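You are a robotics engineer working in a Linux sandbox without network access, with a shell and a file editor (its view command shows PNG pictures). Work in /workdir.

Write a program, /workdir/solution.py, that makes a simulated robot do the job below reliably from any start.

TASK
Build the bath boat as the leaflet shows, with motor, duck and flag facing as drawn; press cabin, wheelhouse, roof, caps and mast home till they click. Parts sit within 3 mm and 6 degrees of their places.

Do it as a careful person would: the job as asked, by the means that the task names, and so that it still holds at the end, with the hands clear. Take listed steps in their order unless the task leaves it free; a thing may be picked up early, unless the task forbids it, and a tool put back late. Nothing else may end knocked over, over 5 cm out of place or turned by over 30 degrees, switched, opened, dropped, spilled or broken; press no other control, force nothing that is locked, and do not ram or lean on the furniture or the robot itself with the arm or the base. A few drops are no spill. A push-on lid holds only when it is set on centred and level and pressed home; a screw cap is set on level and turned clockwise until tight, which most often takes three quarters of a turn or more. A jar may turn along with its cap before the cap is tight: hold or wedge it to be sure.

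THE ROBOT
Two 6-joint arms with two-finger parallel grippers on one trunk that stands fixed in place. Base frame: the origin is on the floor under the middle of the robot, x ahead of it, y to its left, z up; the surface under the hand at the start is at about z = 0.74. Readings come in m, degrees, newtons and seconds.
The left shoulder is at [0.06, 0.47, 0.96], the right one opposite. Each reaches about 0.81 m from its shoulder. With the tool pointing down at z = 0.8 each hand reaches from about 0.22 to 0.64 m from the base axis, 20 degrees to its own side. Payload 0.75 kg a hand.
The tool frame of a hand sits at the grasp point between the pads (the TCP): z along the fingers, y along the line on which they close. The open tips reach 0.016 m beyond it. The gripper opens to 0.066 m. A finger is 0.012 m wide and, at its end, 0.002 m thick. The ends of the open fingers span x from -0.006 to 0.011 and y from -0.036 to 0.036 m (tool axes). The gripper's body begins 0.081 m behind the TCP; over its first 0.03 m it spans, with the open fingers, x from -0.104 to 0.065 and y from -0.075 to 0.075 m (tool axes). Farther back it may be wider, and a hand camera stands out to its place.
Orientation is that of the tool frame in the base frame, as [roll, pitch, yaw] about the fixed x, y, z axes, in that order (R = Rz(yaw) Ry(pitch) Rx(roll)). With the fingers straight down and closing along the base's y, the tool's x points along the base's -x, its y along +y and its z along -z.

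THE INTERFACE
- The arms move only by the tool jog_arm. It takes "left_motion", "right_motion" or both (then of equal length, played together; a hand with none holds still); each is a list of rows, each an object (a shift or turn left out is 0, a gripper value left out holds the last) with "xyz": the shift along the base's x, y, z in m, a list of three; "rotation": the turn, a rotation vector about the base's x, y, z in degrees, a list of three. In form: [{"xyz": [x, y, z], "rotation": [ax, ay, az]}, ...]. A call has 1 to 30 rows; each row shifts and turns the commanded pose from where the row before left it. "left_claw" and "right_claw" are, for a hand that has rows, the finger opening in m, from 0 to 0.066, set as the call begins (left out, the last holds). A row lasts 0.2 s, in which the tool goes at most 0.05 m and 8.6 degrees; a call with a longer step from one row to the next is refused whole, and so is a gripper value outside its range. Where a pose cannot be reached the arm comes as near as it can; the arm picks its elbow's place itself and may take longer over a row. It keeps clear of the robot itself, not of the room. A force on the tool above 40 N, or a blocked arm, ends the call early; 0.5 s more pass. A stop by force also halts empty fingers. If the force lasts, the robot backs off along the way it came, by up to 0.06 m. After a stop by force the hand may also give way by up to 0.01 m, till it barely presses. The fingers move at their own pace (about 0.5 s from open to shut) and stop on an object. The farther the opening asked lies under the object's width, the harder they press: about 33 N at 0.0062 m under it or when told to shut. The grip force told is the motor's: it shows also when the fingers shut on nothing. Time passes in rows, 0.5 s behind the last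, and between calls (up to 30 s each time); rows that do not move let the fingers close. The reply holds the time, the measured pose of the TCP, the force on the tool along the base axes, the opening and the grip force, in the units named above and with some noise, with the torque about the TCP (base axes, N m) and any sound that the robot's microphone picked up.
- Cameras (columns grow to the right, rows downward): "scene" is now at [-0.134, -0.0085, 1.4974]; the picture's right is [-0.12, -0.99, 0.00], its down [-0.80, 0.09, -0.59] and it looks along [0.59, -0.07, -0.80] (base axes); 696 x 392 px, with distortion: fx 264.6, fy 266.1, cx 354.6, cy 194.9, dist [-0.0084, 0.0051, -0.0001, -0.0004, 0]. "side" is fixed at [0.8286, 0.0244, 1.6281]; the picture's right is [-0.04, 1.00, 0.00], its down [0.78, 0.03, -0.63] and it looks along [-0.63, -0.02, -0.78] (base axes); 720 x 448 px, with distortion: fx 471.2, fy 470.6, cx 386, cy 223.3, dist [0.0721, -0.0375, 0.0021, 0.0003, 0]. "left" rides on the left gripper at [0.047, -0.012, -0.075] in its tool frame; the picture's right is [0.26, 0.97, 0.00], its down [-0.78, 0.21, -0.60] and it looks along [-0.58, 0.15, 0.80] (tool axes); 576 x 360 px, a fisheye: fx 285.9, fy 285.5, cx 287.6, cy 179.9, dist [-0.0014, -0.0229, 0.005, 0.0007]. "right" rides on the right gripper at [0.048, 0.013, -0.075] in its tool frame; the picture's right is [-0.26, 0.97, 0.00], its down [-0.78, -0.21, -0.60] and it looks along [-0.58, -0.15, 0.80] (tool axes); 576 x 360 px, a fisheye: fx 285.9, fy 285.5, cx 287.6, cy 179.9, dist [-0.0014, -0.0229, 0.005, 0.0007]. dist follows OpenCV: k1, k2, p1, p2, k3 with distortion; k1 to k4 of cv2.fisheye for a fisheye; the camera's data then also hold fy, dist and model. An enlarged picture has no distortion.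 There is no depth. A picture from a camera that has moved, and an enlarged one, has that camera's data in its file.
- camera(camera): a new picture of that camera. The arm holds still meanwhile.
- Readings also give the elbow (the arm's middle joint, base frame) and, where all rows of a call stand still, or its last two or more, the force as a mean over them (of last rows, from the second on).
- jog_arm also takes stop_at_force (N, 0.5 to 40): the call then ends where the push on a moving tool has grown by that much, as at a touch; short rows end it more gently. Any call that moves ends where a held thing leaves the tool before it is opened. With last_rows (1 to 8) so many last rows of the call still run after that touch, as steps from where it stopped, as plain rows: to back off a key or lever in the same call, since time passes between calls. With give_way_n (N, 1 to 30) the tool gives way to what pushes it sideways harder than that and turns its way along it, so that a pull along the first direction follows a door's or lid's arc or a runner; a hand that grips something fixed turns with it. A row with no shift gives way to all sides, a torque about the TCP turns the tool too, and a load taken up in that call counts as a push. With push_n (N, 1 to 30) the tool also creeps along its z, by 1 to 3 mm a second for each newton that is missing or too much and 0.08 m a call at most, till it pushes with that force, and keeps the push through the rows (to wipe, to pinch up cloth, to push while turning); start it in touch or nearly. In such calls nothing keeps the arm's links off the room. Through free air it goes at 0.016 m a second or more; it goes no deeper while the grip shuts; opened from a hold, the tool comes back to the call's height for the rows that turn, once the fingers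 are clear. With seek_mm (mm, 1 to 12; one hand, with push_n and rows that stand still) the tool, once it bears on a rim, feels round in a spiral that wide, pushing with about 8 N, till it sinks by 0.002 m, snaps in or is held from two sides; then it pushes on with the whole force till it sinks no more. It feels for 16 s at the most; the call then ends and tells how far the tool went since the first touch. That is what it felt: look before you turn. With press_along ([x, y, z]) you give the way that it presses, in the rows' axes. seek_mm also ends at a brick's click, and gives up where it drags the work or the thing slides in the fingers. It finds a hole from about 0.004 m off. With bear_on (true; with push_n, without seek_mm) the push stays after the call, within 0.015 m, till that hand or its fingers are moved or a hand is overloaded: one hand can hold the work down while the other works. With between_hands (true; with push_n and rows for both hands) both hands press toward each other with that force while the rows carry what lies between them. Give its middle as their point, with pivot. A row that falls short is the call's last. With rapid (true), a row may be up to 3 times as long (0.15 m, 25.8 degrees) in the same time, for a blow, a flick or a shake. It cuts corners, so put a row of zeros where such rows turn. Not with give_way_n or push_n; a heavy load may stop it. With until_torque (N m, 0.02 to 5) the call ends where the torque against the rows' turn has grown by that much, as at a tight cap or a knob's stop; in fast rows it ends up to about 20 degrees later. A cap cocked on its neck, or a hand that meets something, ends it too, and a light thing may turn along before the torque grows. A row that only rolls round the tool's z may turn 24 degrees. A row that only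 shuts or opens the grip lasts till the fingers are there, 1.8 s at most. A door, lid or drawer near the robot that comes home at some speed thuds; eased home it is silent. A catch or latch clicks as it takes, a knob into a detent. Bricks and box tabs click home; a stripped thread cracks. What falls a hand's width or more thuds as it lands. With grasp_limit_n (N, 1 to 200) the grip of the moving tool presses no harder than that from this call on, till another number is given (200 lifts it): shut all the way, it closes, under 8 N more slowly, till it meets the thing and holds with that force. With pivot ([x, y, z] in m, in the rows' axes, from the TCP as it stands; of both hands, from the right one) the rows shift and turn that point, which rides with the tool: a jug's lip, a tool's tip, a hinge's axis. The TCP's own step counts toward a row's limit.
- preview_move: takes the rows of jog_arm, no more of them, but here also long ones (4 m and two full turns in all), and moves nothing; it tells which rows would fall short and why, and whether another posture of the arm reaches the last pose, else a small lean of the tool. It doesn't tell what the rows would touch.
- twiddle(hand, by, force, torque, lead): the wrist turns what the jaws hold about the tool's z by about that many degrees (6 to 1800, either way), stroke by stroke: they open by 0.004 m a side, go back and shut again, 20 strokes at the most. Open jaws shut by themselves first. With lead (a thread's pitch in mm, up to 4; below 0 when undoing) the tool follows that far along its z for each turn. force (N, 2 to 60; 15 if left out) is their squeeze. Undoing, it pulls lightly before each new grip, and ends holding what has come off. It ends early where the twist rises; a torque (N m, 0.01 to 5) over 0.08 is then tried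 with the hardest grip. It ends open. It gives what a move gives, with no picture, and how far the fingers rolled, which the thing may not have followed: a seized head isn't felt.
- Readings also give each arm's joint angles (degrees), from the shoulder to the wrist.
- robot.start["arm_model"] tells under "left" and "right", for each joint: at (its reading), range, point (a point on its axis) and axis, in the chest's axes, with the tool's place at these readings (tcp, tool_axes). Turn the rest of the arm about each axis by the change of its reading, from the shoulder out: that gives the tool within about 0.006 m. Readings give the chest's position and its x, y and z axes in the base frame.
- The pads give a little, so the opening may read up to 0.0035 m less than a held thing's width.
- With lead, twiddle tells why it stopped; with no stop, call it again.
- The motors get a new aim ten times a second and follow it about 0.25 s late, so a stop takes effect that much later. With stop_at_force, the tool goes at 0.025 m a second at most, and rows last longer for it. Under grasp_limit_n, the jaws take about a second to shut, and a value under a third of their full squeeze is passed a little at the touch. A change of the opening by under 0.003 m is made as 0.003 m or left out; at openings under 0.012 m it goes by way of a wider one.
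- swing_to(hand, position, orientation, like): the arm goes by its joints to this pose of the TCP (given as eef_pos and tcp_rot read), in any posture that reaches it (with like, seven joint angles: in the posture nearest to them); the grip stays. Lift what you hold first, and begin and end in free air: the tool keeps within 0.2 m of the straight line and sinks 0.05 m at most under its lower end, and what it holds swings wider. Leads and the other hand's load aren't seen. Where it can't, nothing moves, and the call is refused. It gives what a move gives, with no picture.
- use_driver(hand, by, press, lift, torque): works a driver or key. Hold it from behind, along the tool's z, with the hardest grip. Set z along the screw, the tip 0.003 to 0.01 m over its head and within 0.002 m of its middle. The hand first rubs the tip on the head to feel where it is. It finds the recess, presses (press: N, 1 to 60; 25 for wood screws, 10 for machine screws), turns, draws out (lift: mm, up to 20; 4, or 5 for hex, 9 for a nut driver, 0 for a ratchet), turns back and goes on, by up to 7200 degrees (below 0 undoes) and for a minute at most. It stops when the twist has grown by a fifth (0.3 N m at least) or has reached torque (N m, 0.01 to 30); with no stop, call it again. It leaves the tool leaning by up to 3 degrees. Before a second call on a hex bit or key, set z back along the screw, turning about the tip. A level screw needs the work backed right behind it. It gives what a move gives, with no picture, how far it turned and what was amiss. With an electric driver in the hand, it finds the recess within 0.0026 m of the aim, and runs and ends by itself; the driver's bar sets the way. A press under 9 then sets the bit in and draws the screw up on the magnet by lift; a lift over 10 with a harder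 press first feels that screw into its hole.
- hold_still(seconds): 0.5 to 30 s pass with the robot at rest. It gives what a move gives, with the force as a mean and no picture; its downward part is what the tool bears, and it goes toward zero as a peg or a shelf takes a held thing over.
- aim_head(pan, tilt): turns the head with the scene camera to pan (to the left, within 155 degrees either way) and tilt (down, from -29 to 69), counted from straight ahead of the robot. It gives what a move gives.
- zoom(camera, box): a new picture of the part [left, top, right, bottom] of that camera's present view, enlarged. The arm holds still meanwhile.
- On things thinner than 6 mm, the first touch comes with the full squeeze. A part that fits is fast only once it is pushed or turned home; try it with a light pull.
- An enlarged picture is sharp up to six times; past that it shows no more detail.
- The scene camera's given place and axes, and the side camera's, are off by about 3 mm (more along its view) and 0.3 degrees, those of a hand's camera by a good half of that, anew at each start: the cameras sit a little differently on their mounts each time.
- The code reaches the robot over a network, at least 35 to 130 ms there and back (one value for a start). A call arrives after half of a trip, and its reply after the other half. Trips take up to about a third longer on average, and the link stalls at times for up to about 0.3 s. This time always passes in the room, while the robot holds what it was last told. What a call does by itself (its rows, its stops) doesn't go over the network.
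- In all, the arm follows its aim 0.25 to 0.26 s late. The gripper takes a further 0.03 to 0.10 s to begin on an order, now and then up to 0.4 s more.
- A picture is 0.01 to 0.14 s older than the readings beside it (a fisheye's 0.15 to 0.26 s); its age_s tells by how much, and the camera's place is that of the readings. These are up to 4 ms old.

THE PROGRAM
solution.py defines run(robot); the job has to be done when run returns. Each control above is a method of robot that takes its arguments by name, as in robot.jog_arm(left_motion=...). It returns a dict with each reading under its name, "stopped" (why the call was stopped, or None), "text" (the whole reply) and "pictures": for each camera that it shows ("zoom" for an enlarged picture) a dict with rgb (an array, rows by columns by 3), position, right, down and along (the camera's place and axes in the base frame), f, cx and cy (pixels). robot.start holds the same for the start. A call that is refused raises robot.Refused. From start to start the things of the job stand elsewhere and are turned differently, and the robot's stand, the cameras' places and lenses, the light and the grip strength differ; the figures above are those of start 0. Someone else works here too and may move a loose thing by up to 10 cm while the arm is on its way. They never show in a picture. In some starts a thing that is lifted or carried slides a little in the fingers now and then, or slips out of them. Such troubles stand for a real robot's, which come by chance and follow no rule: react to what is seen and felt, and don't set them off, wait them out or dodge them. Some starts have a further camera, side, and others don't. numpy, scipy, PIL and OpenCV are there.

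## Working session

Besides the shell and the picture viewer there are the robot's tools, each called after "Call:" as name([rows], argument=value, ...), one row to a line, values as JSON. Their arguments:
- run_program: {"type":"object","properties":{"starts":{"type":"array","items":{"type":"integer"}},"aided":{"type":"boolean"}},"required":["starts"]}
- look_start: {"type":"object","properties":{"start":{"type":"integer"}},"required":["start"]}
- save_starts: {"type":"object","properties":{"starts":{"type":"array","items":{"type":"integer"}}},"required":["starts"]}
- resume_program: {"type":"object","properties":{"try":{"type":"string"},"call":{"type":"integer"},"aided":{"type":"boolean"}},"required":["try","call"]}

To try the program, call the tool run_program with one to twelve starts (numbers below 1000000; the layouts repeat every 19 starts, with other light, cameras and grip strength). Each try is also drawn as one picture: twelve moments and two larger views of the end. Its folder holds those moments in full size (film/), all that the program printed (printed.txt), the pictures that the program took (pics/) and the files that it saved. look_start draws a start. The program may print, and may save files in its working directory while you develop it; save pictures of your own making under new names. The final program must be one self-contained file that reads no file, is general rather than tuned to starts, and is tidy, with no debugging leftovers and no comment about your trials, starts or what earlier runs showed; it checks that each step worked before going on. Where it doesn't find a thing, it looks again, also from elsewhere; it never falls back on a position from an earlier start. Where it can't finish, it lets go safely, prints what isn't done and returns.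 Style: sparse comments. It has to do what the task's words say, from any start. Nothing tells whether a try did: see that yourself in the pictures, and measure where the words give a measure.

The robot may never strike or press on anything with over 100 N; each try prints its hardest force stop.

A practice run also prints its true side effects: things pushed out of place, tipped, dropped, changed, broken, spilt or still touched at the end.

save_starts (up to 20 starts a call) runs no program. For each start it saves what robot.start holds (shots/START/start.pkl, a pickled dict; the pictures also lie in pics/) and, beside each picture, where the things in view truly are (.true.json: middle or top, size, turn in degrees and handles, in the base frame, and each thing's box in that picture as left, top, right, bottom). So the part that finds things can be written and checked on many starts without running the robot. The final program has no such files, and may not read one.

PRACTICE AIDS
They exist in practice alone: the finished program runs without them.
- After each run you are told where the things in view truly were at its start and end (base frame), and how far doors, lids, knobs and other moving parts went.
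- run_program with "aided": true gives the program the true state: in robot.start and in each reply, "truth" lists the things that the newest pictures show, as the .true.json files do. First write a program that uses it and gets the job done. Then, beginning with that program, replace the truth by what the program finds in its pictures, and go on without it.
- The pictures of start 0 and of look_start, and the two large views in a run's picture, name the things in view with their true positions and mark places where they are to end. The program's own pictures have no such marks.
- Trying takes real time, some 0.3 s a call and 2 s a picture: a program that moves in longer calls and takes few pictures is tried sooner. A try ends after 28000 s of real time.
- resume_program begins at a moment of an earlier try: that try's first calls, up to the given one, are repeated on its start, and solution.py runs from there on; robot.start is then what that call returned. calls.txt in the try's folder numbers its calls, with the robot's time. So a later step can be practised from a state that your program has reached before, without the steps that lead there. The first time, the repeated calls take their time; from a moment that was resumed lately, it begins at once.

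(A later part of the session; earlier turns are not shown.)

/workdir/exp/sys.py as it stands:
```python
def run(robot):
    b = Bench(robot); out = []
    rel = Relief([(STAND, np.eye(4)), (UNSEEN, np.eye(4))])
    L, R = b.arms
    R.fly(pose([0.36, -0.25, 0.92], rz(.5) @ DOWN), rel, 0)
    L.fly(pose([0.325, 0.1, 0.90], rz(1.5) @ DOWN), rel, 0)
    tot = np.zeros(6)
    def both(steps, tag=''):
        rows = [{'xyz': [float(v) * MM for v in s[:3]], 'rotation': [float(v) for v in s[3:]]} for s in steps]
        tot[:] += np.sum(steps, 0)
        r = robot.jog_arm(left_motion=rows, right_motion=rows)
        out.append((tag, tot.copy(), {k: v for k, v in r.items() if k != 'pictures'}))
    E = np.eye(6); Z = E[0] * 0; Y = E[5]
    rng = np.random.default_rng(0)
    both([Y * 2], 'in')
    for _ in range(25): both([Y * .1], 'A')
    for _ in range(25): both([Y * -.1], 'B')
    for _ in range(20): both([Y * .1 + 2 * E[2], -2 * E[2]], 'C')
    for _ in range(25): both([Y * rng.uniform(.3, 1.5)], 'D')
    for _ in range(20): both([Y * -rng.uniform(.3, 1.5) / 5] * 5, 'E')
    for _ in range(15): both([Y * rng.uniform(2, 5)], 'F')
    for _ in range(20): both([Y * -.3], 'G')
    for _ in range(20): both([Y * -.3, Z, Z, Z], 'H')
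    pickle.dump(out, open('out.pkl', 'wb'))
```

View /workdir/runs/036_start90/film.png

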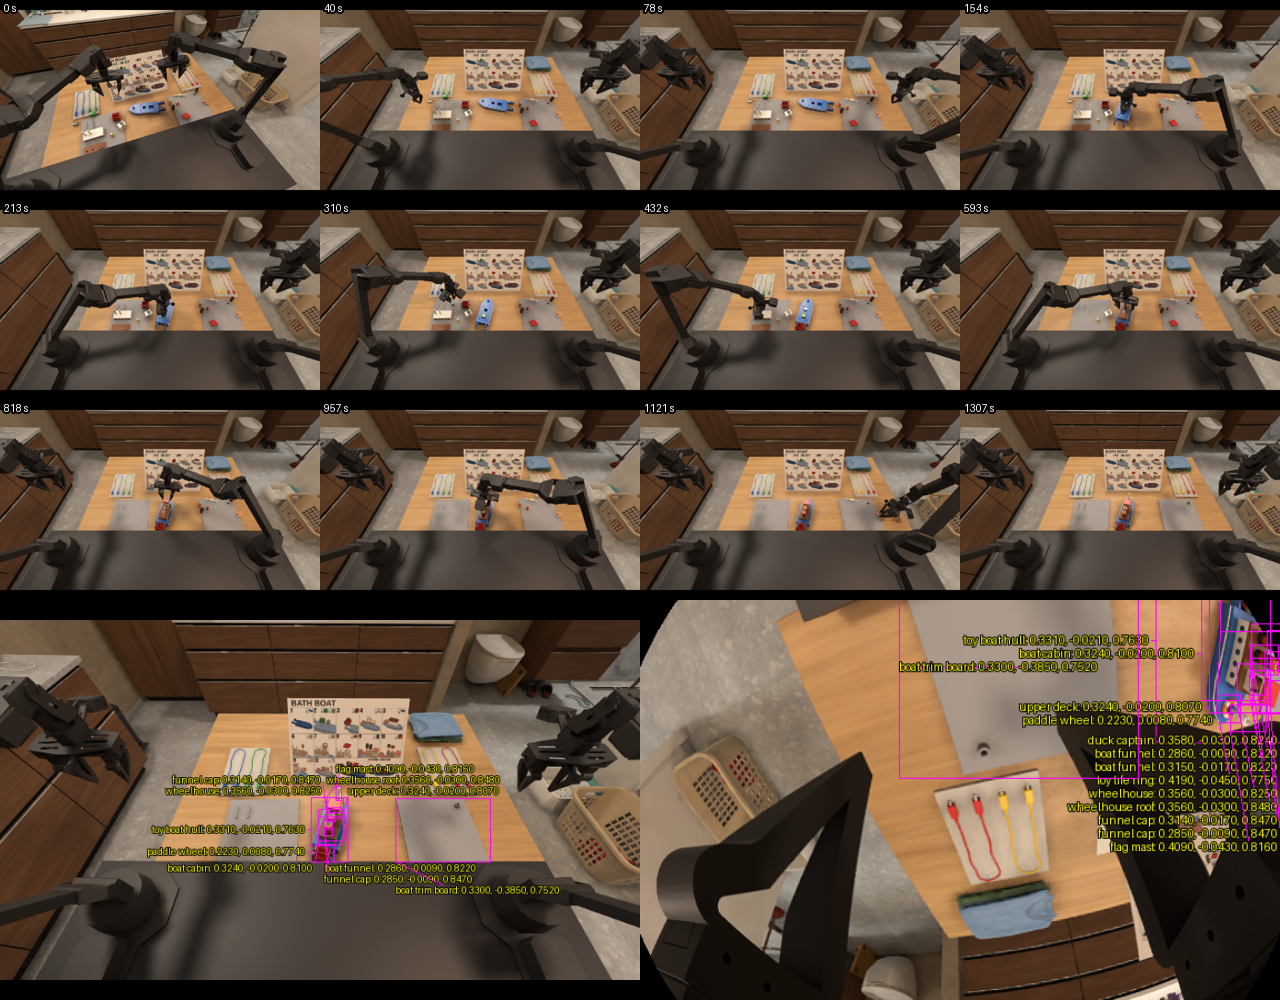

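```bash
cd /workdir && sed -n 1,110p src/c_parts.py; cat wheelstat.py wheel2.py; ls runs/036_start82/pics | wc -l; ls runs/036_start82/pics | head; ls runs/036_start82/film
```

```text
# ---------------------------------------------------------------- the kit

def hull_shape():
    half = [(-80, -42), (55.4, -42), (85.5, -35), (110.5, -19)]
    outline = np.array(half + [(125.4, 0)] + [(x, -y) for x, y in half[::-1]])
    pockets = [rect(-47.1, -13.1, -13, 13), circle(12, 18.2)]
    s = Shape().loft([level(outline, 0), level(outline, 30)], BLUE)
    s.cover(outline, 30, BLUE, pockets).cover(outline, 0, BLUE, up=False)
    for pocket in pockets:
        s.loft([level(pocket, 30), level(pocket, 14)], BLUE).cover(pocket, 14, BLUE)
    for x, y in itertools.product((-56.9, 40.9), (-21.7, 21.7)):
        s.prism([(square(2.95, x, y), 30), (square(2.95, x, y), 34.2), (square(1.5, x, y), 37.3)], BLUE)
    s.lathe([(7.8, 30), (7.8, 46.3), (4.4, 46.3), (4.4, 30), (0, 30)], BLUE, pose([90.4, 0, 0]))
    for y in ((-32.1, -26.2), (26.2, 32.1)):
        s.box(-125.7, -80, *y, 12.8, 31.1, BLUE)
        for foot, tip in (((-125.7, -116.2), (-125.7, -119)), ((-108.9, -99.5), (-106.1, -99.5))):
            s.prism([(rect(*foot, *y), 31.1), (rect(*foot, *y), 40.1), (rect(*tip, *y), 45.3)], BLUE)
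    rail = outline + 0.55 * unit(outline - np.c_[np.minimum(outline[:, 0], 70), np.zeros(9)])
    rail[[0, -1], 0] += 1.5
    for a, b in zip(rail, rail[1:]):
        s.lathe([(1.2, 0), (1.2, norm(b - a))], WHITE, pose([*a, 22.3], align(EZ, np.r_[b - a, 0])), n=12)
    return s


def motor_shape():
    body = rect(-16, 16, -12, 12)
    gear = circle(1, n=24) * np.where(np.arange(24) % 2, 7.1, 5.8)[:, None] - [7, 0]
    s = Shape().prism([(rect(-14.5, 14.5, -10.5, 10.5), 0), (body, 3), (body, 30)], GREEN)
    return s.loft([level(gear, 30), level(gear, 32.3), level(0 * gear - [7, 0], 32.3)], WHITE)


def ballast_shape():
    return Shape().lathe([(0, 0), (9.5, 0), (11, 1.5), (11, 28.8), (9.5, 30.3), (0, 30.3)], STEEL)


def wheel_shape():
    s = Shape().lathe([(5.5, -19), (5.5, 19)], RED, n=16)
    for T in (None, pose(R=rx(math.pi))):
        s.lathe([(0, 19.1), (27, 19.1), (27, 22), (0, 22)], RED, T, n=40)
        s.lathe([(3, 22), (3, 34.5), (2.4, 35), (0, 35)], STEEL, T, n=16)
    for k in range(8):
        s.box(4, 26, -1, 1, -19.1, 19.1, RED, pose(R=rz(k * 45 * DEG)))
    return s


def cabin_shape():
    outer, inner = rect(-55, 55, -28, 28), rect(-52.3, 52.3, -25.3, 25.3)
    s = Shape().loft([level(inner, 23), level(inner, 0), level(outer, 0), level(outer, 26)], WHITE)
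    s.cover(outer, 26, WHITE).cover(inner, 23, WHITE, up=False)
    for x in (-40, -10):
        s.lathe([(3.9, 26), (3.9, 78), (2.8, 79.2), (0, 79.2)], WHITE, pose([x, 0, 0]), n=20)
    for x, side in itertools.product(range(-40, 41, 20), (1, -1)):
        s.lathe([(5, 0), (0, 0)], NAVY, pose([x, side * 28.2, 13], rx(-side * 90 * DEG)), n=16)
    return s


def deck_shape():
    corners = np.repeat([[52, 23], [-52, 23], [-52, -23], [52, -23]], 5, 0)
    a = (np.arange(20) // 5 + np.arange(20) % 5 / 4) * 90 * DEG
    outline = corners + 6 * np.c_[np.cos(a), np.sin(a)]
    holes = [circle(4.5, x, n=20) for x in (-40, -10)]
    s = Shape().loft([level(outline, 0), level(outline, 8)], BROWN, smooth=True)
    s.cover(outline, 8, BROWN, holes).cover(outline, 0, BROWN, holes, up=False)
    for hole in holes:
        s.loft([level(hole, 8), level(hole, 0)], BROWN)
    s.prism([(square(13.8, 34), 8), (square(13.8, 34), 11.9), (square(12.4, 34), 13.9)], BROWN)
    return s.lathe([(3, 13.9), (3, 20.8), (1.7, 22), (0, 22)], BROWN, pose([34, 0, 0]), n=16)


def duck_shape():
    s = Shape().lathe([(0, 9), (3.4, 9), (3.4, 1), (4.4, 0), (8.4, 0), (8.4, 1)], YELLOW, n=24)
    s.lathe([(8.4, 1), (8.4, 8.5), (8, 12), (5.6, 14.6), (4, 15)], YELLOW, smooth=True, n=24)
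    s.lathe([(4, 14.5), (6.8, 16.5), (7.3, 19), (6.8, 21.6), (4.2, 24.8)], YELLOW, smooth=True, n=24)
    s.lathe([(0, 24.8), (5.4, 24.8), (5.4, 27.1), (0, 27.1)], WHITE, n=24)
    for y in (-3.6, 3.6):
        s.lathe([(0, -1), (0.8, -0.5), (0.8, 0.5), (0, 1)], BLACK, pose([5.85, y, 21.2]), smooth=True, n=8)
    return s.box(5, 10.8, -2.8, 2.8, 17.2, 19.3, ORANGE)


def wheelhouse_shape():
    s = Shape()
    for low, high in ((0, 16), (36.2, 42)):
        s.loft([level(square(a), z) for a, z in ((14.25, low), (17, low), (17, high), (14.25, high), (14.25, low))], WHITE)
    for k in range(4):
        s.box(13.1, 17, 13.1, 17, 16, 36.2, WHITE, pose(R=rz(k * 90 * DEG)))
    return s


def roof_shape():
    s = Shape().prism([(square(20), 6.4), (square(20), 13.8), (square(18.8), 15)], RED)
    return s.prism([(square(12.5), 0), (square(14), 2), (square(14), 6.4)], RED)


def funnel_shape():
    profile = [(5.2, 0), (11, 0), (11, 12.85), (11, 23.15), (11, 36), (5.2, 36), (4.4, 35), (4.4, 1), (5.2, 0)]
    return Shape().lathe(profile, lambda k, _: RED if k == 2 else BLACK)


def cap_shape():
    profile = [(0, 9.5), (4.2, 9.5), (4.2, 1), (5.2, 0), (12, 0), (12, 12.4), (11.6, 12.9), (7.9, 12.9), (0, 12.9)]
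    return Shape().lathe(profile, lambda k, _: BLACK if k == 7 else ORANGE)


def ring_shape():
    profile = [(13.67 + 5.07 * math.cos(a), 5.05 + 5.07 * math.sin(a)) for a in np.arange(17) * 22.5 * DEG]
    return Shape().lathe(profile, lambda _, i: WHITE if i % 9 < 3 else ORANGE, smooth=True, n=36)


import pickle,glob,sys,re,numpy as np
np.set_printoptions(precision=1,suppress=True,linewidth=200)
for d in sorted(sum([glob.glob(f'runs/{r}_start*') for r in sys.argv[1:]],[])):
    steps=[(int(m[2]),m[1]) for m in re.finditer(r'STEP \d+ (.*) call (\d+)',open(d+'/log.txt').read())]
    out=[];last=None
    for f in sorted(glob.glob(d+'/look*.pkl')):
        p=pickle.load(open(f,'rb')); t={u['name']:u for u in p['truth'] or []}
        if 'paddle wheel' in t and 'toy boat hull' in t:
            h,w=t['toy boat hull'],t['paddle wheel']; a=np.radians(h['yaw']); q=(np.array(w['centre'])-h['centre'])[:2]*1000
            al,ac=q@[np.cos(a),np.sin(a)],q@[-np.sin(a),np.cos(a)]
            if abs(al+112.4)<3 and abs(ac)<6 and w['centre'][2]<0.7755:
                st=[n for c,n in steps if c<=p['call']][-1]
                if last is None or abs(ac-last)>0.35: out.append(f"{st}@{p['call']}:{ac:+.1f}"); last=ac
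                end=ac
    print(d[5:],' '.join(out),'| end %+.1f'%end if out else '')
from sc import *
import re
np.set_printoptions(precision=1,suppress=True,linewidth=200)
for d in sorted(sum([glob.glob(f'runs/{r}_start*') for r in sys.argv[1:]],[])):
    log=open(d+'/log.txt').read()
    if 'STEP 3' not in log: continue
    part=log[log.index('STEP 2 '):log.index('STEP 3 ')]
    looks=[int(x) for x in re.findall(r'LOOK (\d+)',part)][-4:]
    row=[]
    for n in looks:
        v,p=hand(d[5:],n); T={}
        for nm,t,k,b in p['things']: T.setdefault(nm,t)
        fing=[(FINGERS[s],p['tool']@pose(s*p['width']/2*EY)) for s in (1,-1)]
        hb,wb=(HULL.shape,T['hull']),(WHEEL.shape,T['paddle wheel'])
        load=[(MOTOR.shape,T['motor']),(BALLAST.shape,T['ballast'])]
        fh=Fit(v,[hb]+load,doubts(3,1,.3,3),[wb]+fing,8); fw=Fit(v,[wb],doubts(3,1,2,2),[(HULL.shape,fh.T)]+fing,8)
        row.append(f"{(inv(T['hull'])@T['paddle wheel'])[1,3]*1e3:+.1f}/{(inv(fh.T)@fw.T)[1,3]*1e3:+.1f}(n{fh.length})")
    snaps={}
    for f in sorted(glob.glob(d+'/look*.pkl'))[looks[-1]-1:]:
        p=pickle.load(open(f,'rb')); t={u['name']:u for u in p['truth'] or []}
        if 'paddle wheel' in t and 'toy boat hull' in t:
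            h,w=t['toy boat hull'],t['paddle wheel']; a=np.radians(h['yaw']); q=(np.array(w['centre'])-h['centre'])[:2]*1000
            snaps.setdefault((*h['centre'],h['yaw'],*w['centre']),q@[-np.sin(a),np.cos(a)])
    s=np.array(list(snaps.values())); k=len(s)//2
    print(d[5:],'belief/refit',*row,f'| truth mean {s.mean():+.1f} (n{len(s)}) first half {s[:k].mean():+.1f} second {s[k:].mean():+.1f}')
370
000_left.json
000_left.png
000_right.json
000_right.png
000_scene.json
000_scene.png
000_side.json
000_side.png
008_scene.json
008_scene.png
00_0s.png
01_57s.png
02_95s.png
03_176s.png
04_248s.png
05_385s.png
06_535s.png
07_776s.png
08_907s.png
09_1117s.png
10_1307s.png
11_1584s.png
```

```bash
cd /workdir && cat > wh.py <<'E'
import numpy as np,sys
for f in sys.argv[1:]:
  for line in open(f):
    s,*v=line.split(); v=np.array(v,float).reshape(15,4)
    # hull axis from the parts that sit without play
    P=v[[0,2,9,8,12,13],:2]
    a=np.radians(v[0,3]); ax=np.array([np.cos(a),np.sin(a)]); nx=np.array([-ax[1],ax[0]])
    u=(P-v[0,:2])@ax; w=(P-v[0,:2])@nx
    A=np.vstack([np.c_[np.ones(len(u)),u]/0.45,[0,1/np.radians(0.29)]]); b=np.r_[w/0.45,0]
    c=np.linalg.lstsq(A,b,rcond=None)[0]
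    d=v[3,:2]-v[0,:2]
    print(f,s,'wheel across %.1f along %.1f'%(d@nx-c[0]-c[1]*(d@ax), d@ax+112.4),'hull yaw',v[0,3])
E
python3 wh.py e032.txt e034.txt e036.txt
```

```text
e032.txt 55 wheel across -1.5 along 0.3 hull yaw -89.0
e032.txt 56 wheel across 0.6 along 0.4 hull yaw -90.0
e032.txt 57 wheel across -0.1 along 1.4 hull yaw -89.0
e032.txt 59 wheel across -0.7 along 1.3 hull yaw -133.0
e032.txt 62 wheel across 1.0 along 0.4 hull yaw -90.0
e032.txt 63 wheel across 1.9 along 1.4 hull yaw -89.0
e032.txt 64 wheel across 2.1 along 0.9 hull yaw -59.0
e032.txt 65 wheel across 1.6 along -0.0 hull yaw -43.0
e032.txt 66 wheel across 1.4 along 0.3 hull yaw -148.0
e034.txt 67 wheel across 0.4 along 0.4 hull yaw -90.0
e034.txt 68 wheel across 0.5 along 0.4 hull yaw -91.0
e034.txt 69 wheel across 1.4 along 0.8 hull yaw -75.0
e034.txt 70 wheel across 1.0 along 0.4 hull yaw -89.0
e034.txt 71 wheel across 0.3 along 1.5 hull yaw -15.0
e034.txt 72 wheel across 2.1 along -0.1 hull yaw -30.0
e034.txt 74 wheel across 0.7 along 0.4 hull yaw -89.0
e034.txt 75 wheel across 0.9 along 0.4 hull yaw -89.0
e034.txt 76 wheel across 1.4 along 0.2 hull yaw -93.0
e034.txt 77 wheel across 1.1 along 1.4 hull yaw -89.0
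e034.txt 78 wheel across -0.2 along 1.0 hull yaw -154.0
e036.txt 79 wheel across 0.1 along 0.4 hull yaw -89.0
e036.txt 80 wheel across -1.3 along 0.4 hull yaw -92.0
e036.txt 81 wheel across 1.0 along 1.4 hull yaw -90.0
e036.txt 82 wheel across 3.5 along 0.4 hull yaw -87.0
e036.txt 83 wheel across 0.6 along -0.1 hull yaw -42.0
e036.txt 84 wheel across 0.0 along 1.4 hull yaw -90.0
e036.txt 85 wheel across 0.3 along 1.4 hull yaw -119.0
e036.txt 86 wheel across 0.5 along 0.4 hull yaw -89.0
e036.txt 87 wheel across -1.0 along 0.4 hull yaw -92.0
e036.txt 88 wheel across 0.6 along 0.4 hull yaw -88.0
e036.txt 89 wheel across 0.1 along 0.4 hull yaw -89.0
e036.txt 90 wheel across 0.5 along 0.6 hull yaw -15.0
```

```bash
cd /workdir && ls runs/036_start82/pics | grep png | tr '\n' ' '; echo; cat runs/036_start82/pics/$(ls runs/036_start82/pics | grep zoom.json | sed -n 60p); cat mont.py; python3 wheelstat.py 034 035
```

```text
000_left.png 000_right.png 000_scene.png 000_side.png 008_scene.png 009_zoom.png 010_zoom.png 011_zoom.png 012_zoom.png 013_zoom.png 014_zoom.png 015_zoom.png 016_zoom.png 017_zoom.png 018_zoom.png 019_zoom.png 020_zoom.png 021_zoom.png 022_zoom.png 023_zoom.png 028_zoom.png 033_zoom.png 037_zoom.png 042_zoom.png 047_zoom.png 055_zoom.png 060_zoom.png 066_zoom.png 071_zoom.png 075_zoom.png 082_zoom.png 087_zoom.png 100_zoom.png 103_zoom.png 113_zoom.png 118_zoom.png 122_scene.png 123_zoom.png 124_zoom.png 125_zoom.png 126_zoom.png 127_zoom.png 128_zoom.png 129_zoom.png 130_zoom.png 131_zoom.png 132_zoom.png 133_zoom.png 134_zoom.png 135_zoom.png 136_zoom.png 137_zoom.png 142_zoom.png 146_zoom.png 151_zoom.png 155_zoom.png 159_zoom.png 166_zoom.png 170_zoom.png 175_zoom.png 179_zoom.png 183_zoom.png 189_zoom.png 193_zoom.png 206_zoom.png 209_zoom.png 217_zoom.png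 222_zoom.png 226_zoom.png 240_zoom.png 243_zoom.png 250_zoom.png 254_zoom.png 259_zoom.png 269_zoom.png 273_zoom.png 276_zoom.png 286_zoom.png 291_zoom.png 295_zoom.png 308_zoom.png 311_zoom.png 314_zoom.png 328_zoom.png 333_zoom.png 338_zoom.png 354_zoom.png 357_zoom.png 360_zoom.png 372_zoom.png 376_zoom.png 380_zoom.png 392_zoom.png 396_zoom.png 399_zoom.png 407_zoom.png 416_zoom.png 421_zoom.png 425_zoom.png 437_zoom.png 441_zoom.png 444_zoom.png 459_zoom.png 464_zoom.png 468_zoom.png 481_zoom.png 484_zoom.png 488_zoom.png 497_zoom.png 505_zoom.png 511_zoom.png 515_zoom.png 527_zoom.png 530_zoom.png 533_zoom.png 538_zoom.png 546_zoom.png 549_zoom.png 556_zoom.png 562_zoom.png 566_zoom.png 577_zoom.png 580_zoom.png 583_zoom.png 588_zoom.png 596_zoom.png 601_zoom.png 605_zoom.png 618_zoom.png 622_zoom.png 625_zoom.png 631_zoom.png 639_zoom.png 644_zoom.png 648_zoom.png 658_zoom.png 661_zoom.png 664_zoom.png 671_zoom.png 680_zoom.png 683_zoom.png 687_zoom.png 698_zoom.png 701_zoom.png 704_zoom.png 718_zoom.png 722_zoom.png 727_zoom.png 738_zoom.png 741_zoom.png 744_zoom.png 757_zoom.png 761_zoom.png 766_zoom.png 776_zoom.png 779_zoom.png 782_zoom.png 791_zoom.png 800_zoom.png 804_zoom.png 808_zoom.png 817_zoom.png 820_zoom.png 823_zoom.png 833_zoom.png 841_zoom.png 844_zoom.png 849_zoom.png 860_zoom.png 863_zoom.png 866_zoom.png 879_zoom.png 883_zoom.png 887_zoom.png 898_zoom.png 901_zoom.png 904_zoom.png 917_zoom.png 921_zoom.png 925_zoom.png 941_zoom.png 944_zoom.png 947_zoom.png 957_zoom.png 966_zoom.png 
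{"position": [0.3328, 0.1663, 0.8451], "right": [-0.1912, 0.9812, -0.024], "down": [0.6722, 0.1487, 0.7252], "along": [0.7152, 0.1226, -0.6881], "f": 320.6, "cx": 286.8, "cy": 287.6, "age_s": 0.187}import sys
from PIL import Image
def mont(files,out,cols=2,scale=1.0):
    ims=[Image.open(f).convert('RGB') if isinstance(f,str) else Image.fromarray(f) for f in files]
    ims=[i.resize((int(i.width*scale),int(i.height*scale)),Image.LANCZOS) if scale!=1 else i for i in ims]
    w=max(i.width for i in ims);h=max(i.height for i in ims)
    rows=(len(ims)+cols-1)//cols
    M=Image.new('RGB',(w*cols,h*rows))
    for k,i in enumerate(ims): M.paste(i,((k%cols)*w,(k//cols)*h))
    M.save(out)
if __name__=='__main__':
    mont(sys.argv[4:],sys.argv[1],int(sys.argv[2]),float(sys.argv[3]))
034_start67  
034_start68  
034_start69  
034_start70  
034_start71  
034_start72  
034_start73  
034_start74  
034_start75  
034_start76  
034_start77  
034_start78  
035_start70  
035_start71  
035_start73  
035_start74  
```

```bash
cd /workdir/runs/036_start82/pics && python3 ../../../mont.py ../../../t.png 4 0.6 286_zoom.png 295_zoom.png 308_zoom.png 314_zoom.png 328_zoom.png 338_zoom.png 354_zoom.png 357_zoom.png 360_zoom.png 372_zoom.png 376_zoom.png 380_zoom.png 392_zoom.png 396_zoom.png 399_zoom.png 407_zoom.png
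```

```text
(no output)
```

View /workdir/t.png

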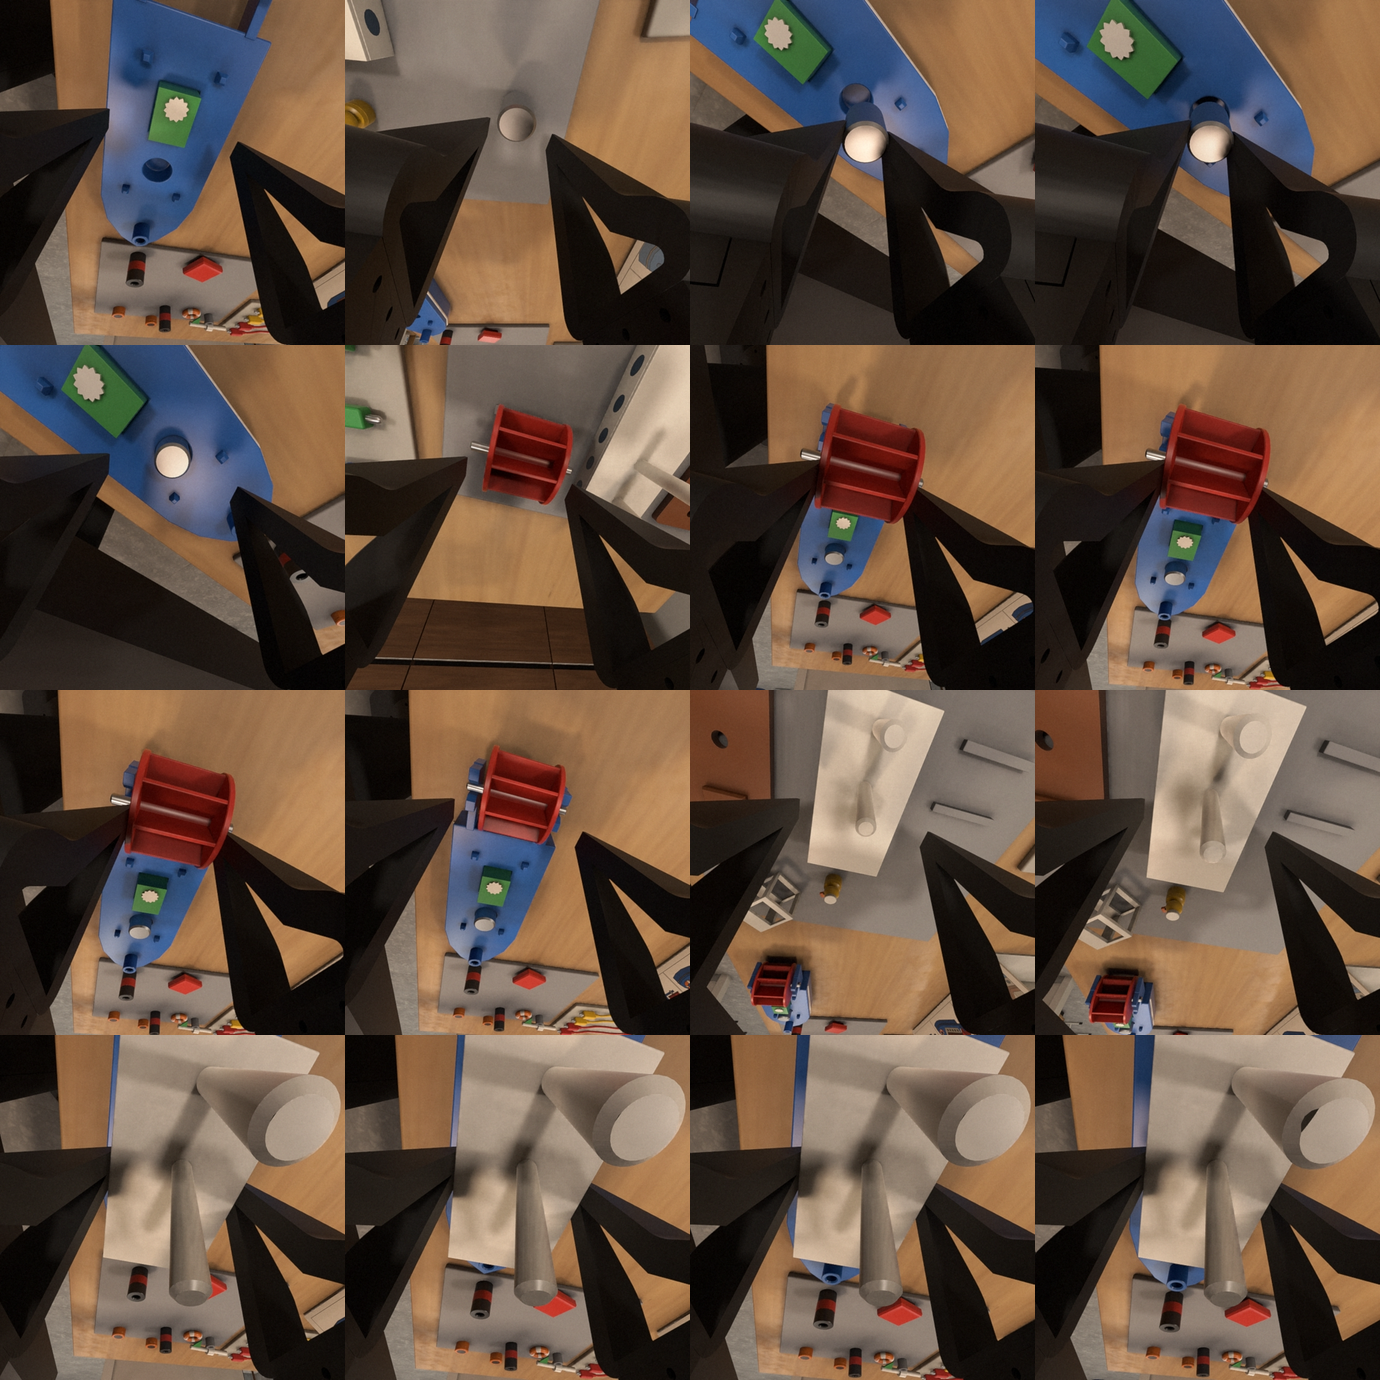

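```bash
cd /workdir && cat sc.py && cat src/e_fit.py && sed -n 1,75p src/d_view.py
```

```text
from mc import *
import json
from PIL import Image
def pic(p):
    d=json.load(open(p+'.json')); d['rgb']=np.array(Image.open(p+'.png').convert('RGB')); return d
def overview(run,k=1):
    sc=sorted(glob.glob(f'/workdir/runs/{run}/pics/*_scene.png'))[k]
    n0=int(os.path.basename(sc)[:3]); tiles=[]
    for j in range(1,30):
        p=f'/workdir/runs/{run}/pics/{n0+j:03d}_zoom'
        if not os.path.exists(p+'.png'): break
        d=pic(p)
        if d['position'][2]<1.3: break
        tiles.append(d)
    return View(stitched(tiles))
def hand(run,n):
    d=pickle.load(open(f'runs/{run}/look{n:03d}.pkl','rb'))
    return View(dict(rgb=cv2.imdecode(d['jpg'],1),f=d['f'],cx=d['centre'][0]+.5,cy=d['centre'][1]+.5),d['T']),d
if __name__=='__main__':
  out=[]
  for run in sys.argv[2:]:
    run=run.replace('runs/','')
    if not os.path.exists(f'runs/{run}/ck00.pkl'): continue
    b=fix(load(run,0)); _,d=hand(run,10)
    for t,(n,T,k,_) in zip(b.things,d['things']): t.local=T
    views=[('head',overview(run),[])]
    for n in range(1,11):
        v,d=hand(run,n); views.append(('hand',v,[(FINGERS[s],d['tool']@pose(s*d['width']/2*EY)) for s in (1,-1)]))
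    for kind_,v,fing in views:
        for t in b.things[1:]:
            if kind_=='hand' and t.kind not in (BALLAST,FUNNEL,WHEELHOUSE): continue
            others=b.fixtures+[u.body for u in b.things if u is not t and u.known]+fing
            ok=b.near_boards(.1)
            f=find(v,t.kind,others+[t.body],ok)
            out.append((run,kind_,t.name,False,f and f.score,f and f.edges))
            if kind_=='head' or visible_share(v,[t.body],in_line(v,t.body,others[len(b.fixtures):]))>.8:
                f=find(v,t.kind,others,lambda P:np.linalg.norm(P[...,:2]-t.middle[:2],axis=-1)<.06)
                if f and norm(middle(t.shape,f.T)-t.middle)<.012: out.append((run,kind_,t.name,True,f.score,f.edges))
    pickle.dump(out,open(sys.argv[1],'wb'))

def edge_candidates(view, uv, across, reach, colours=None, keep=4):
    """The likeliest edges along each point's normal: their offsets in pixels and their weights."""
    steps = np.arange(-reach - 3, reach + 4, dtype=float)
    line = uv[:, None] + across[:, None] * steps[:, None]
    side = across[:, None, ::-1] * [1.3, -1.3]
    a, b = view.sample(view.smooth, line + side), view.sample(view.smooth, line - side)
    profile = (a + b + view.sample(view.smooth, line)) / 3
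    rise = np.linalg.norm(profile[:, 2:] - profile[:, :-2], axis=2) / 2
    drift = np.linalg.norm((a - b)[:, 1:-1], axis=2) / 2.6
    before, here, after = rise[:, 1:-3], rise[:, 2:-2], rise[:, 3:-1]
    floor = 2.2 * view.noise() + 0.5
    weight = here ** 2 / (here ** 2 + floor ** 2) * (here / (here + 6)) ** 0.5
    weight *= (here ** 2 / (here ** 2 + drift[:, 2:-2] ** 2 + 1e-6)) ** 4
    weight *= (here >= before) & (here > after) & view.holds(line[:, 3:-3], 1)
    if colours is not None:
        weight *= colour_agreement(view, line, colours)
    offset = steps[3:-3] + 0.5 * (before - after) / np.minimum(before - 2 * here + after, -1e-6)
    best = np.argsort(-weight, 1)[:, :keep]
    weight = np.take_along_axis(weight, best, 1)
    return np.where(weight > 0, np.take_along_axis(offset, best, 1), 0), weight


def sensitivity(view, P, uv, z, across, pivot):
    """Pixels along each normal per shift and turn of the bodies about the pivot."""
    n = np.c_[across, -(across * (uv - view.centre)).sum(1) / view.f] * (view.f / z)[:, None]
    n = n @ view.T[:3, :3].T
    return np.c_[n, np.cross(P - pivot, n)]


def best_shift(view, bodies, others, reach):
    """The shift in the picture, within reach pixels, at which edges and paints suit these bodies best.

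    Returns its score and the bodies turned about the camera to lie there."""
    drawing = Drawing(view, bodies + others, len(bodies), 70)
    outline = drawing.outline(90)
    if len(outline.P) < 15:
        return -9.0, bodies
    _, uv, _, across = outline.locate(view)
    spots, paints = drawing.inside(70)
    steps = np.arange(-reach, reach + 1)

    def around(image, uv):
        x, y = (np.clip(np.round(uv[:, k, None]).astype(int) + steps, 0, view.size[k] - 1) for k in (0, 1))
        return image.take(y[:, :, None] * view.size[0] + x[:, None, :])

    doubled = (across[:, 0] - 1j * across[:, 1]) ** 2
    score = np.einsum("nyx,n->yx", around(view.grain(), uv), doubled.astype(np.complex64)).real / len(uv)
    score += PAINT_WEIGHT * colour_odds().take(around(view.bins(), spots) + paints[:, None, None] * BINS ** 3).mean(0)
    y, x = np.unravel_index(score.argmax(), score.shape)
    M = about(view.T[:3, 3] / MM, align(view.ray(uv.mean(0)), view.ray(uv.mean(0) + steps[[x, y]])))
    return float(score.max()), [(s, M @ T) for s, T in bodies]


class Fit:
    """Moves a group of bodies, as one, until their outline lies on the picture's edges.

    doubt is how far off they may be: a covariance of three shifts and three turns about the first one's middle."""

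    def __init__(self, view, bodies, doubt, others=(), reach=8, guess=None, count=300):
        self.start, self.others = bodies, list(others)
        self.pivot = middle(*bodies[0])
        self.prior = np.linalg.inv(doubt)
        self.change, self.information = np.zeros(6), np.zeros((6, 6))
        self.edges, self.paint, self.length = 0.0, -4.0, 0
        if guess is not None:
            shape, T = bodies[0]
            self.change = np.r_[middle(shape, guess) - self.pivot, gap(T, guess)[3:]]
        rounds = [(view.reduced(k), 5, count // 2) for k in (8, 4, 4, 2) if reach > 3.5 * k]
        rounds += [(view, r, count) for r in (6, 3)[reach < 5:]]
        if all(self.step(*r) for r in rounds):
            spots, paints = self.drawing.inside(1500)
            self.paint = float(colour_odds()[paints, colour_bin(view.smooth[spots[:, 1], spots[:, 0]])].mean())

    @property
    def score(self):
        return self.edges + PAINT_WEIGHT * self.paint

    @property
    def bodies(self):
        M = pose(self.pivot + self.change[:3], rot(self.change[3:])) @ pose(-self.pivot)
        return [(s, M @ T) for s, T in self.start]

    @property
    def T(self):
        return self.bodies[0][1]

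    def step(self, view, reach, count):
        self.drawing = Drawing(view, self.bodies + self.others, len(self.start), 130 if reach > 4 else 260)
        self.outline = o = self.drawing.outline(count)
        self.length = len(o.P)
        if self.length < 12:
            self.edges = 0.0
            return False
        P, uv, z, across = o.locate(view)
        offset, weight = edge_candidates(view, uv, across, reach, o.colours)
        J = sensitivity(view, P, uv, z, across, self.pivot + self.change[:3])
        trust = np.where(o.alone.all(1), 1.0, 0.5) * min(1.0, 60 / len(P))
        x = np.zeros(6)
        for blur in np.geomspace(reach * 0.55, max(0.6, reach * 0.13), 9):
            near = weight * np.exp(-0.5 * ((offset - (J @ x)[:, None]) / blur) ** 2)
            total = near.sum(1) + 1e-9
            target = (near * offset).sum(1) / total
            w = trust * total / (total + 0.12) / blur ** 2
            self.information = J.T @ (J * w[:, None])
            x = np.linalg.solve(self.information + self.prior, J.T @ (w * target) - self.prior @ self.change)
        self.change = np.r_[self.change[:3] + x[:3], rotvec(rot(x[3:]) @ rot(self.change[3:]))]
        self.J, self.weights, self.residual = J, w, target - J @ x
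        matched = (weight * np.exp(-0.5 * ((offset - (J @ x)[:, None]) / 0.9) ** 2)).max(1)
        plain = np.where(o.colours[:, 0] == o.colours[:, 1], 0.5, 1.0) * trust
        self.edges = float(matched @ plain / plain.sum())
        return True

# ---------------------------------------------------------------- seeing

def spread(counts):
    """For runs of these lengths: which run each item is in, and its place in that run."""
    run = np.repeat(np.arange(len(counts)), counts)
    return run, np.arange(len(run)) - np.repeat(np.cumsum(counts) - counts, counts)


class View:
    """An undistorted picture, and the pose of its camera (x right, y down, z ahead)."""

    def __init__(self, picture, T=None, gain=None):
        self.rgb = np.asarray(picture["rgb"])
        self.f = float(picture["f"])
        self.centre = np.array([picture["cx"], picture["cy"]], float) - 0.5
        self.size = np.array(self.rgb.shape[1::-1])
        self.T = camera_pose(picture) if T is None else T
        self.gain = gain or exposure_gain(self.rgb)
        self.smooth = cv2.GaussianBlur(self.rgb.astype(np.float32), (0, 0), 0.8) * self.gain
        self.cache = {}

    def reduced(self, k):
        k = 2 ** (round(2 * math.log2(max(1, k))) / 2)
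        if k > 1 and k not in self.cache:
            cx, cy = (self.centre + 0.5) / k
            rgb = cv2.resize(self.rgb, None, fx=1 / k, fy=1 / k, interpolation=cv2.INTER_AREA)
            self.cache[k] = View(dict(rgb=rgb, f=self.f / k, cx=cx, cy=cy), self.T, self.gain)
        view = self.cache.get(k, self)
        view.T = self.T
        return view

    def bins(self):
        if "bins" not in self.cache:
            self.cache["bins"] = colour_bin(self.smooth)
        return self.cache["bins"]

    def project(self, P):
        P = (P - self.T[:3, 3]) @ self.T[:3, :3]
        return P[..., :2] / np.maximum(P[..., 2:], 1e-3) * self.f + self.centre, P[..., 2]

    def ray(self, uv):
        d = (np.asarray(uv, float) - self.centre) / self.f
        return np.concatenate([d, np.ones_like(d[..., :1])], -1) @ self.T[:3, :3].T

    def on_plane(self, uv, z):
        d = self.ray(uv)
        return self.T[:3, 3] + d * ((z - self.T[2, 3]) / np.minimum(d[..., 2:], -1e-3))

    def holds(self, uv, border=0):
        return np.all((uv >= border) & (uv <= self.size - 1 - border), axis=-1)

    def cropped(self, A, B):
        """Lines from A to B, cut down to what lies within the picture."""
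        corners = self.ray(rect(0, self.size[0], 0, self.size[1]))
        walls = np.cross(corners, np.roll(corners, -1, 0))
        a, b = ((P - self.T[:3, 3]) @ walls.T for P in (A, B))
        crossing = a / np.where(a == b, 1e-12, a - b)
        enter, leave = np.where(a < 0, crossing, 0).max(1), np.where(b < 0, crossing, 1).min(1)
        shown = (enter < leave) & ~((a < 0) & (b < 0)).any(1)
        return [A + (t * shown)[:, None] * (B - A) for t in (enter, leave)]

    def sample(self, image, uv):
        return cv2.remap(image, uv.astype(np.float32), None, cv2.INTER_LINEAR,
                         borderMode=cv2.BORDER_REPLICATE)

    def grain(self):
        """Edge direction at each pixel as a doubled angle, fading out where the edge is faint."""
        if "grain" not in self.cache:
            gx, gy = (cv2.Sobel(self.smooth, cv2.CV_32F, *d, scale=1 / 8) for d in ((1, 0), (0, 1)))
            terms = np.dstack([(gx * gx - gy * gy).sum(2), 2 * (gx * gy).sum(2), (gx * gx + gy * gy).sum(2)])
            terms = cv2.GaussianBlur(terms, (0, 0), 0.7)
            self.cache["grain"] = (terms[..., 0] + 1j * terms[..., 1]) / (terms[..., 2] + 6 * self.noise() ** 2 + 36)
        return self.cache["grain"]
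```

```bash
cd /workdir && sed -n 1,137p src/f_find.py
```

```text
# ---------------------------------------------------------------- finding things

TABLE = 0.74
BOARD_TOP = TABLE + 0.008
FLAT = [kind.shape for kind in (*BOARDS, TRAY)]


def doubts(shift, rise, tilt, turn):
    return np.diag(np.square([shift * MM, shift * MM, rise * MM, tilt * DEG, tilt * DEG, turn * DEG]))


def region(x0, x1, y0, y1):
    return lambda P: (P[..., 0] > x0) & (P[..., 0] < x1) & (P[..., 1] > y0) & (P[..., 1] < y1)


def ground(P, bodies, grown=0.0):
    """The height of the table, or of a board on it, under these points."""
    z = np.full(P.shape[:-1], TABLE)
    for shape, T in bodies:
        if shape in FLAT:
            z[np.all(np.abs(apply(inv(T), P)[..., :2]) < shape.high[:2] + grown, -1)] = BOARD_TOP
    return z


def grounded(view, shape, T, others):
    """The pose slid along its line of sight until it touches what is under it."""
    sight = middle(shape, T) - view.T[:3, 3]
    for _ in range(2):
        P = apply(T, shape.convex)
        T = shifted(T, sight * (ground(P, others, -0.003) - P[:, 2]).max() / min(sight[2], -0.2 * norm(sight)))
    return T


def likely_places(view, kind, others, allowed, count):
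    """Spots on the table where there is much of the kind's paint and edges that nothing known explains."""
    pixel = view.project(view.on_plane(view.size / 2, TABLE))[1] / view.f
    size = np.cbrt(np.prod(kind.shape.high - kind.shape.low) * max(1.0, kind.shape.radius / 0.05))
    small = view.reduced(np.clip(size / pixel / 14, 1, 8))
    grid = np.dstack(np.meshgrid(*(np.arange(n) for n in small.size)))
    places = small.on_plane(grid, TABLE + 0.015)
    covered, lined = np.zeros((2, *grid.shape[:2]), np.uint8)
    for shape, T in others:
        uv = small.project(apply(T, shape.points))[0].clip(-5000, 5000).round().astype(np.int32)
        cv2.polylines(lined, list(uv[shape.quads]), True, 1, 6)
        for quad in uv[shape.quads] if shape not in FLAT[:2] else ():
            cv2.fillConvexPoly(covered, quad, 1)
    free = allowed(places) & (cv2.dilate(covered, np.ones((3, 3))) == 0)
    width = size / pixel * small.f / view.f
    paint = np.maximum(colour_odds()[kind.paint][small.bins()], 0) * free
    interest = cv2.GaussianBlur(paint, (0, 0), width * 0.35)
    if kind.shape.radius < 0.1:
        interest *= cv2.GaussianBlur(np.abs(small.grain()) ** 4 * (free & (lined == 0)), (0, 0), width * 0.35)
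    peaks = np.flatnonzero((interest == cv2.dilate(interest, np.ones((int(width * 0.7) | 1,) * 2))) & (interest > 0.01))
    return places.reshape(-1, 3)[peaks[np.argsort(-interest.ravel()[peaks])[:count]]]


def lying_poses(kind, place, others):
    shape = kind.shape
    round_it = level(circle(0.025, n=16), 0)
    slope = ground(place + round_it, others) @ np.cross(round_it, EZ)
    leans = [rot(unit(slope) * a * DEG) for a in (0, 15, 30)[:3 if norm(slope) > 1e-6 and shape.radius < 0.03 else 1]]
    for down in kind.rests:
        upright = abs(down[2]) > 0.99
        yaws = np.arange(0, 359 / (kind.folds if upright else 1), 6 if shape.radius > 0.1 else 15)
        for yaw, lean in itertools.product(yaws if kind.grips else range(-12, 13, 3), leans if upright else leans[:1]):
            R = lean @ rz(yaw * DEG) @ align(down, -EZ)
            height = -((shape.convex - shape.middle) @ R[2]).min()
            yield pose([*place[:2], TABLE + 0.004 + height] - R @ shape.middle, R)


def best_of(view, fit, rivals, doubt, margin=0.0):
    """The fit, or that of a rival pose if the picture clearly prefers it."""
    fits = [fit] + [Fit(view, [(fit.start[0][0], T)], doubt, fit.others, 6) for T in rivals]
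    return max(fits, key=lambda f: f.edges + 0.6 * f.paint + margin * (f is fit))


def fit_near(view, kind, place, others):
    """The best fit of a kind, lying in any way, round a place."""
    shape = kind.shape
    radius = shape.radius * view.f / view.project(place)[1]
    hiding = [(s, T) for s, T in others if s is STAND or s in FINGERS.values()
              or (s not in FLAT and norm(middle(s, T) - place) < s.radius + 1.5 * shape.radius + 0.02)]
    if shape in FLAT:
        hiding.append((BACKDROP, np.eye(4)))
    small = view.reduced(radius / (45 if shape.radius > 0.1 else 32 if shape.radius > 0.04 else 20))
    guesses = sorted((best_shift(small, [(shape, T)], hiding, 19) for T in lying_poses(kind, place, others)), key=lambda g: -g[0])
    doubt = doubts(20, 6, 0.6, 15) if shape.radius > 0.1 else doubts(20, 2, 15, 15)

    def fitted(T, reach, count):
        return Fit(view, [(shape, grounded(view, shape, T, others))], doubt, hiding, reach, count=count)

    fit = max((fitted(bodies[0][1], 3 * view.f / small.f + 3, 200) for _, bodies in guesses[:6]), key=lambda f: f.score)
    if fit.edges > 0.25:
        fit = fitted(fit.T, 8, 300)
        fit = best_of(view, fit, [fit.T @ turn for turn in kind.twins], doubt)
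    return fit


def fit_in_hand(view, body, tool, others):
    """The best fit of a part that has slid or swung between the pads."""
    shape, T = body
    small = view.reduced(shape.radius * view.f / view.project(middle(*body))[1] / 30)
    pinch = apply(tool, [PINCH, 0, 0.011]) / MM
    poses = [shifted(about(pinch, rot(tool[:3, 1] * a * DEG)) @ T, tool[:3, 2] * d * MM)
             for a in range(-40, 41, 8) for d in (-6, 0, 6)]
    guesses = sorted((best_shift(small, [(shape, P)], others, 12) for P in poses), key=lambda g: -g[0])
    return max((Fit(view, bodies, doubts(3, 3, 6, 6), others, 15) for _, bodies in guesses[:6]), key=lambda f: f.score)


def apart(shape, T, others):
    centre, thinnest = middle(shape, T), (shape.high - shape.low).min()
    return all(norm(middle(s, S) - centre) > 0.012
               and np.linalg.norm(apply(S, surface(s, 6)) - centre, axis=1).min() > min(0.35 * thinnest, 0.008)
               for s, S in others if s.radius < 0.14 and s not in FINGERS.values())


def mistakes(shape, T, wrong):
    return sum(norm(middle(shape, T) - spot) < 0.012 for spot in wrong)


def find(view, kind, others, allowed, count=10, wrong=()):
    """Fits of a kind among the allowed places, best first. wrong: spots where it was taken to be before."""
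    def rank(fit):
        return fit.score - 0.3 * mistakes(kind.shape, fit.T, wrong)

    fits = []
    for place in likely_places(view, kind, others, allowed, count):
        fit = fit_near(view, kind, place, others)
        if apart(kind.shape, fit.T, others):
            fits.append(fit)
            if fit.edges > 0.5 and rank(fit) > 0.7:
                break
    return sorted(fits, key=rank, reverse=True)
```

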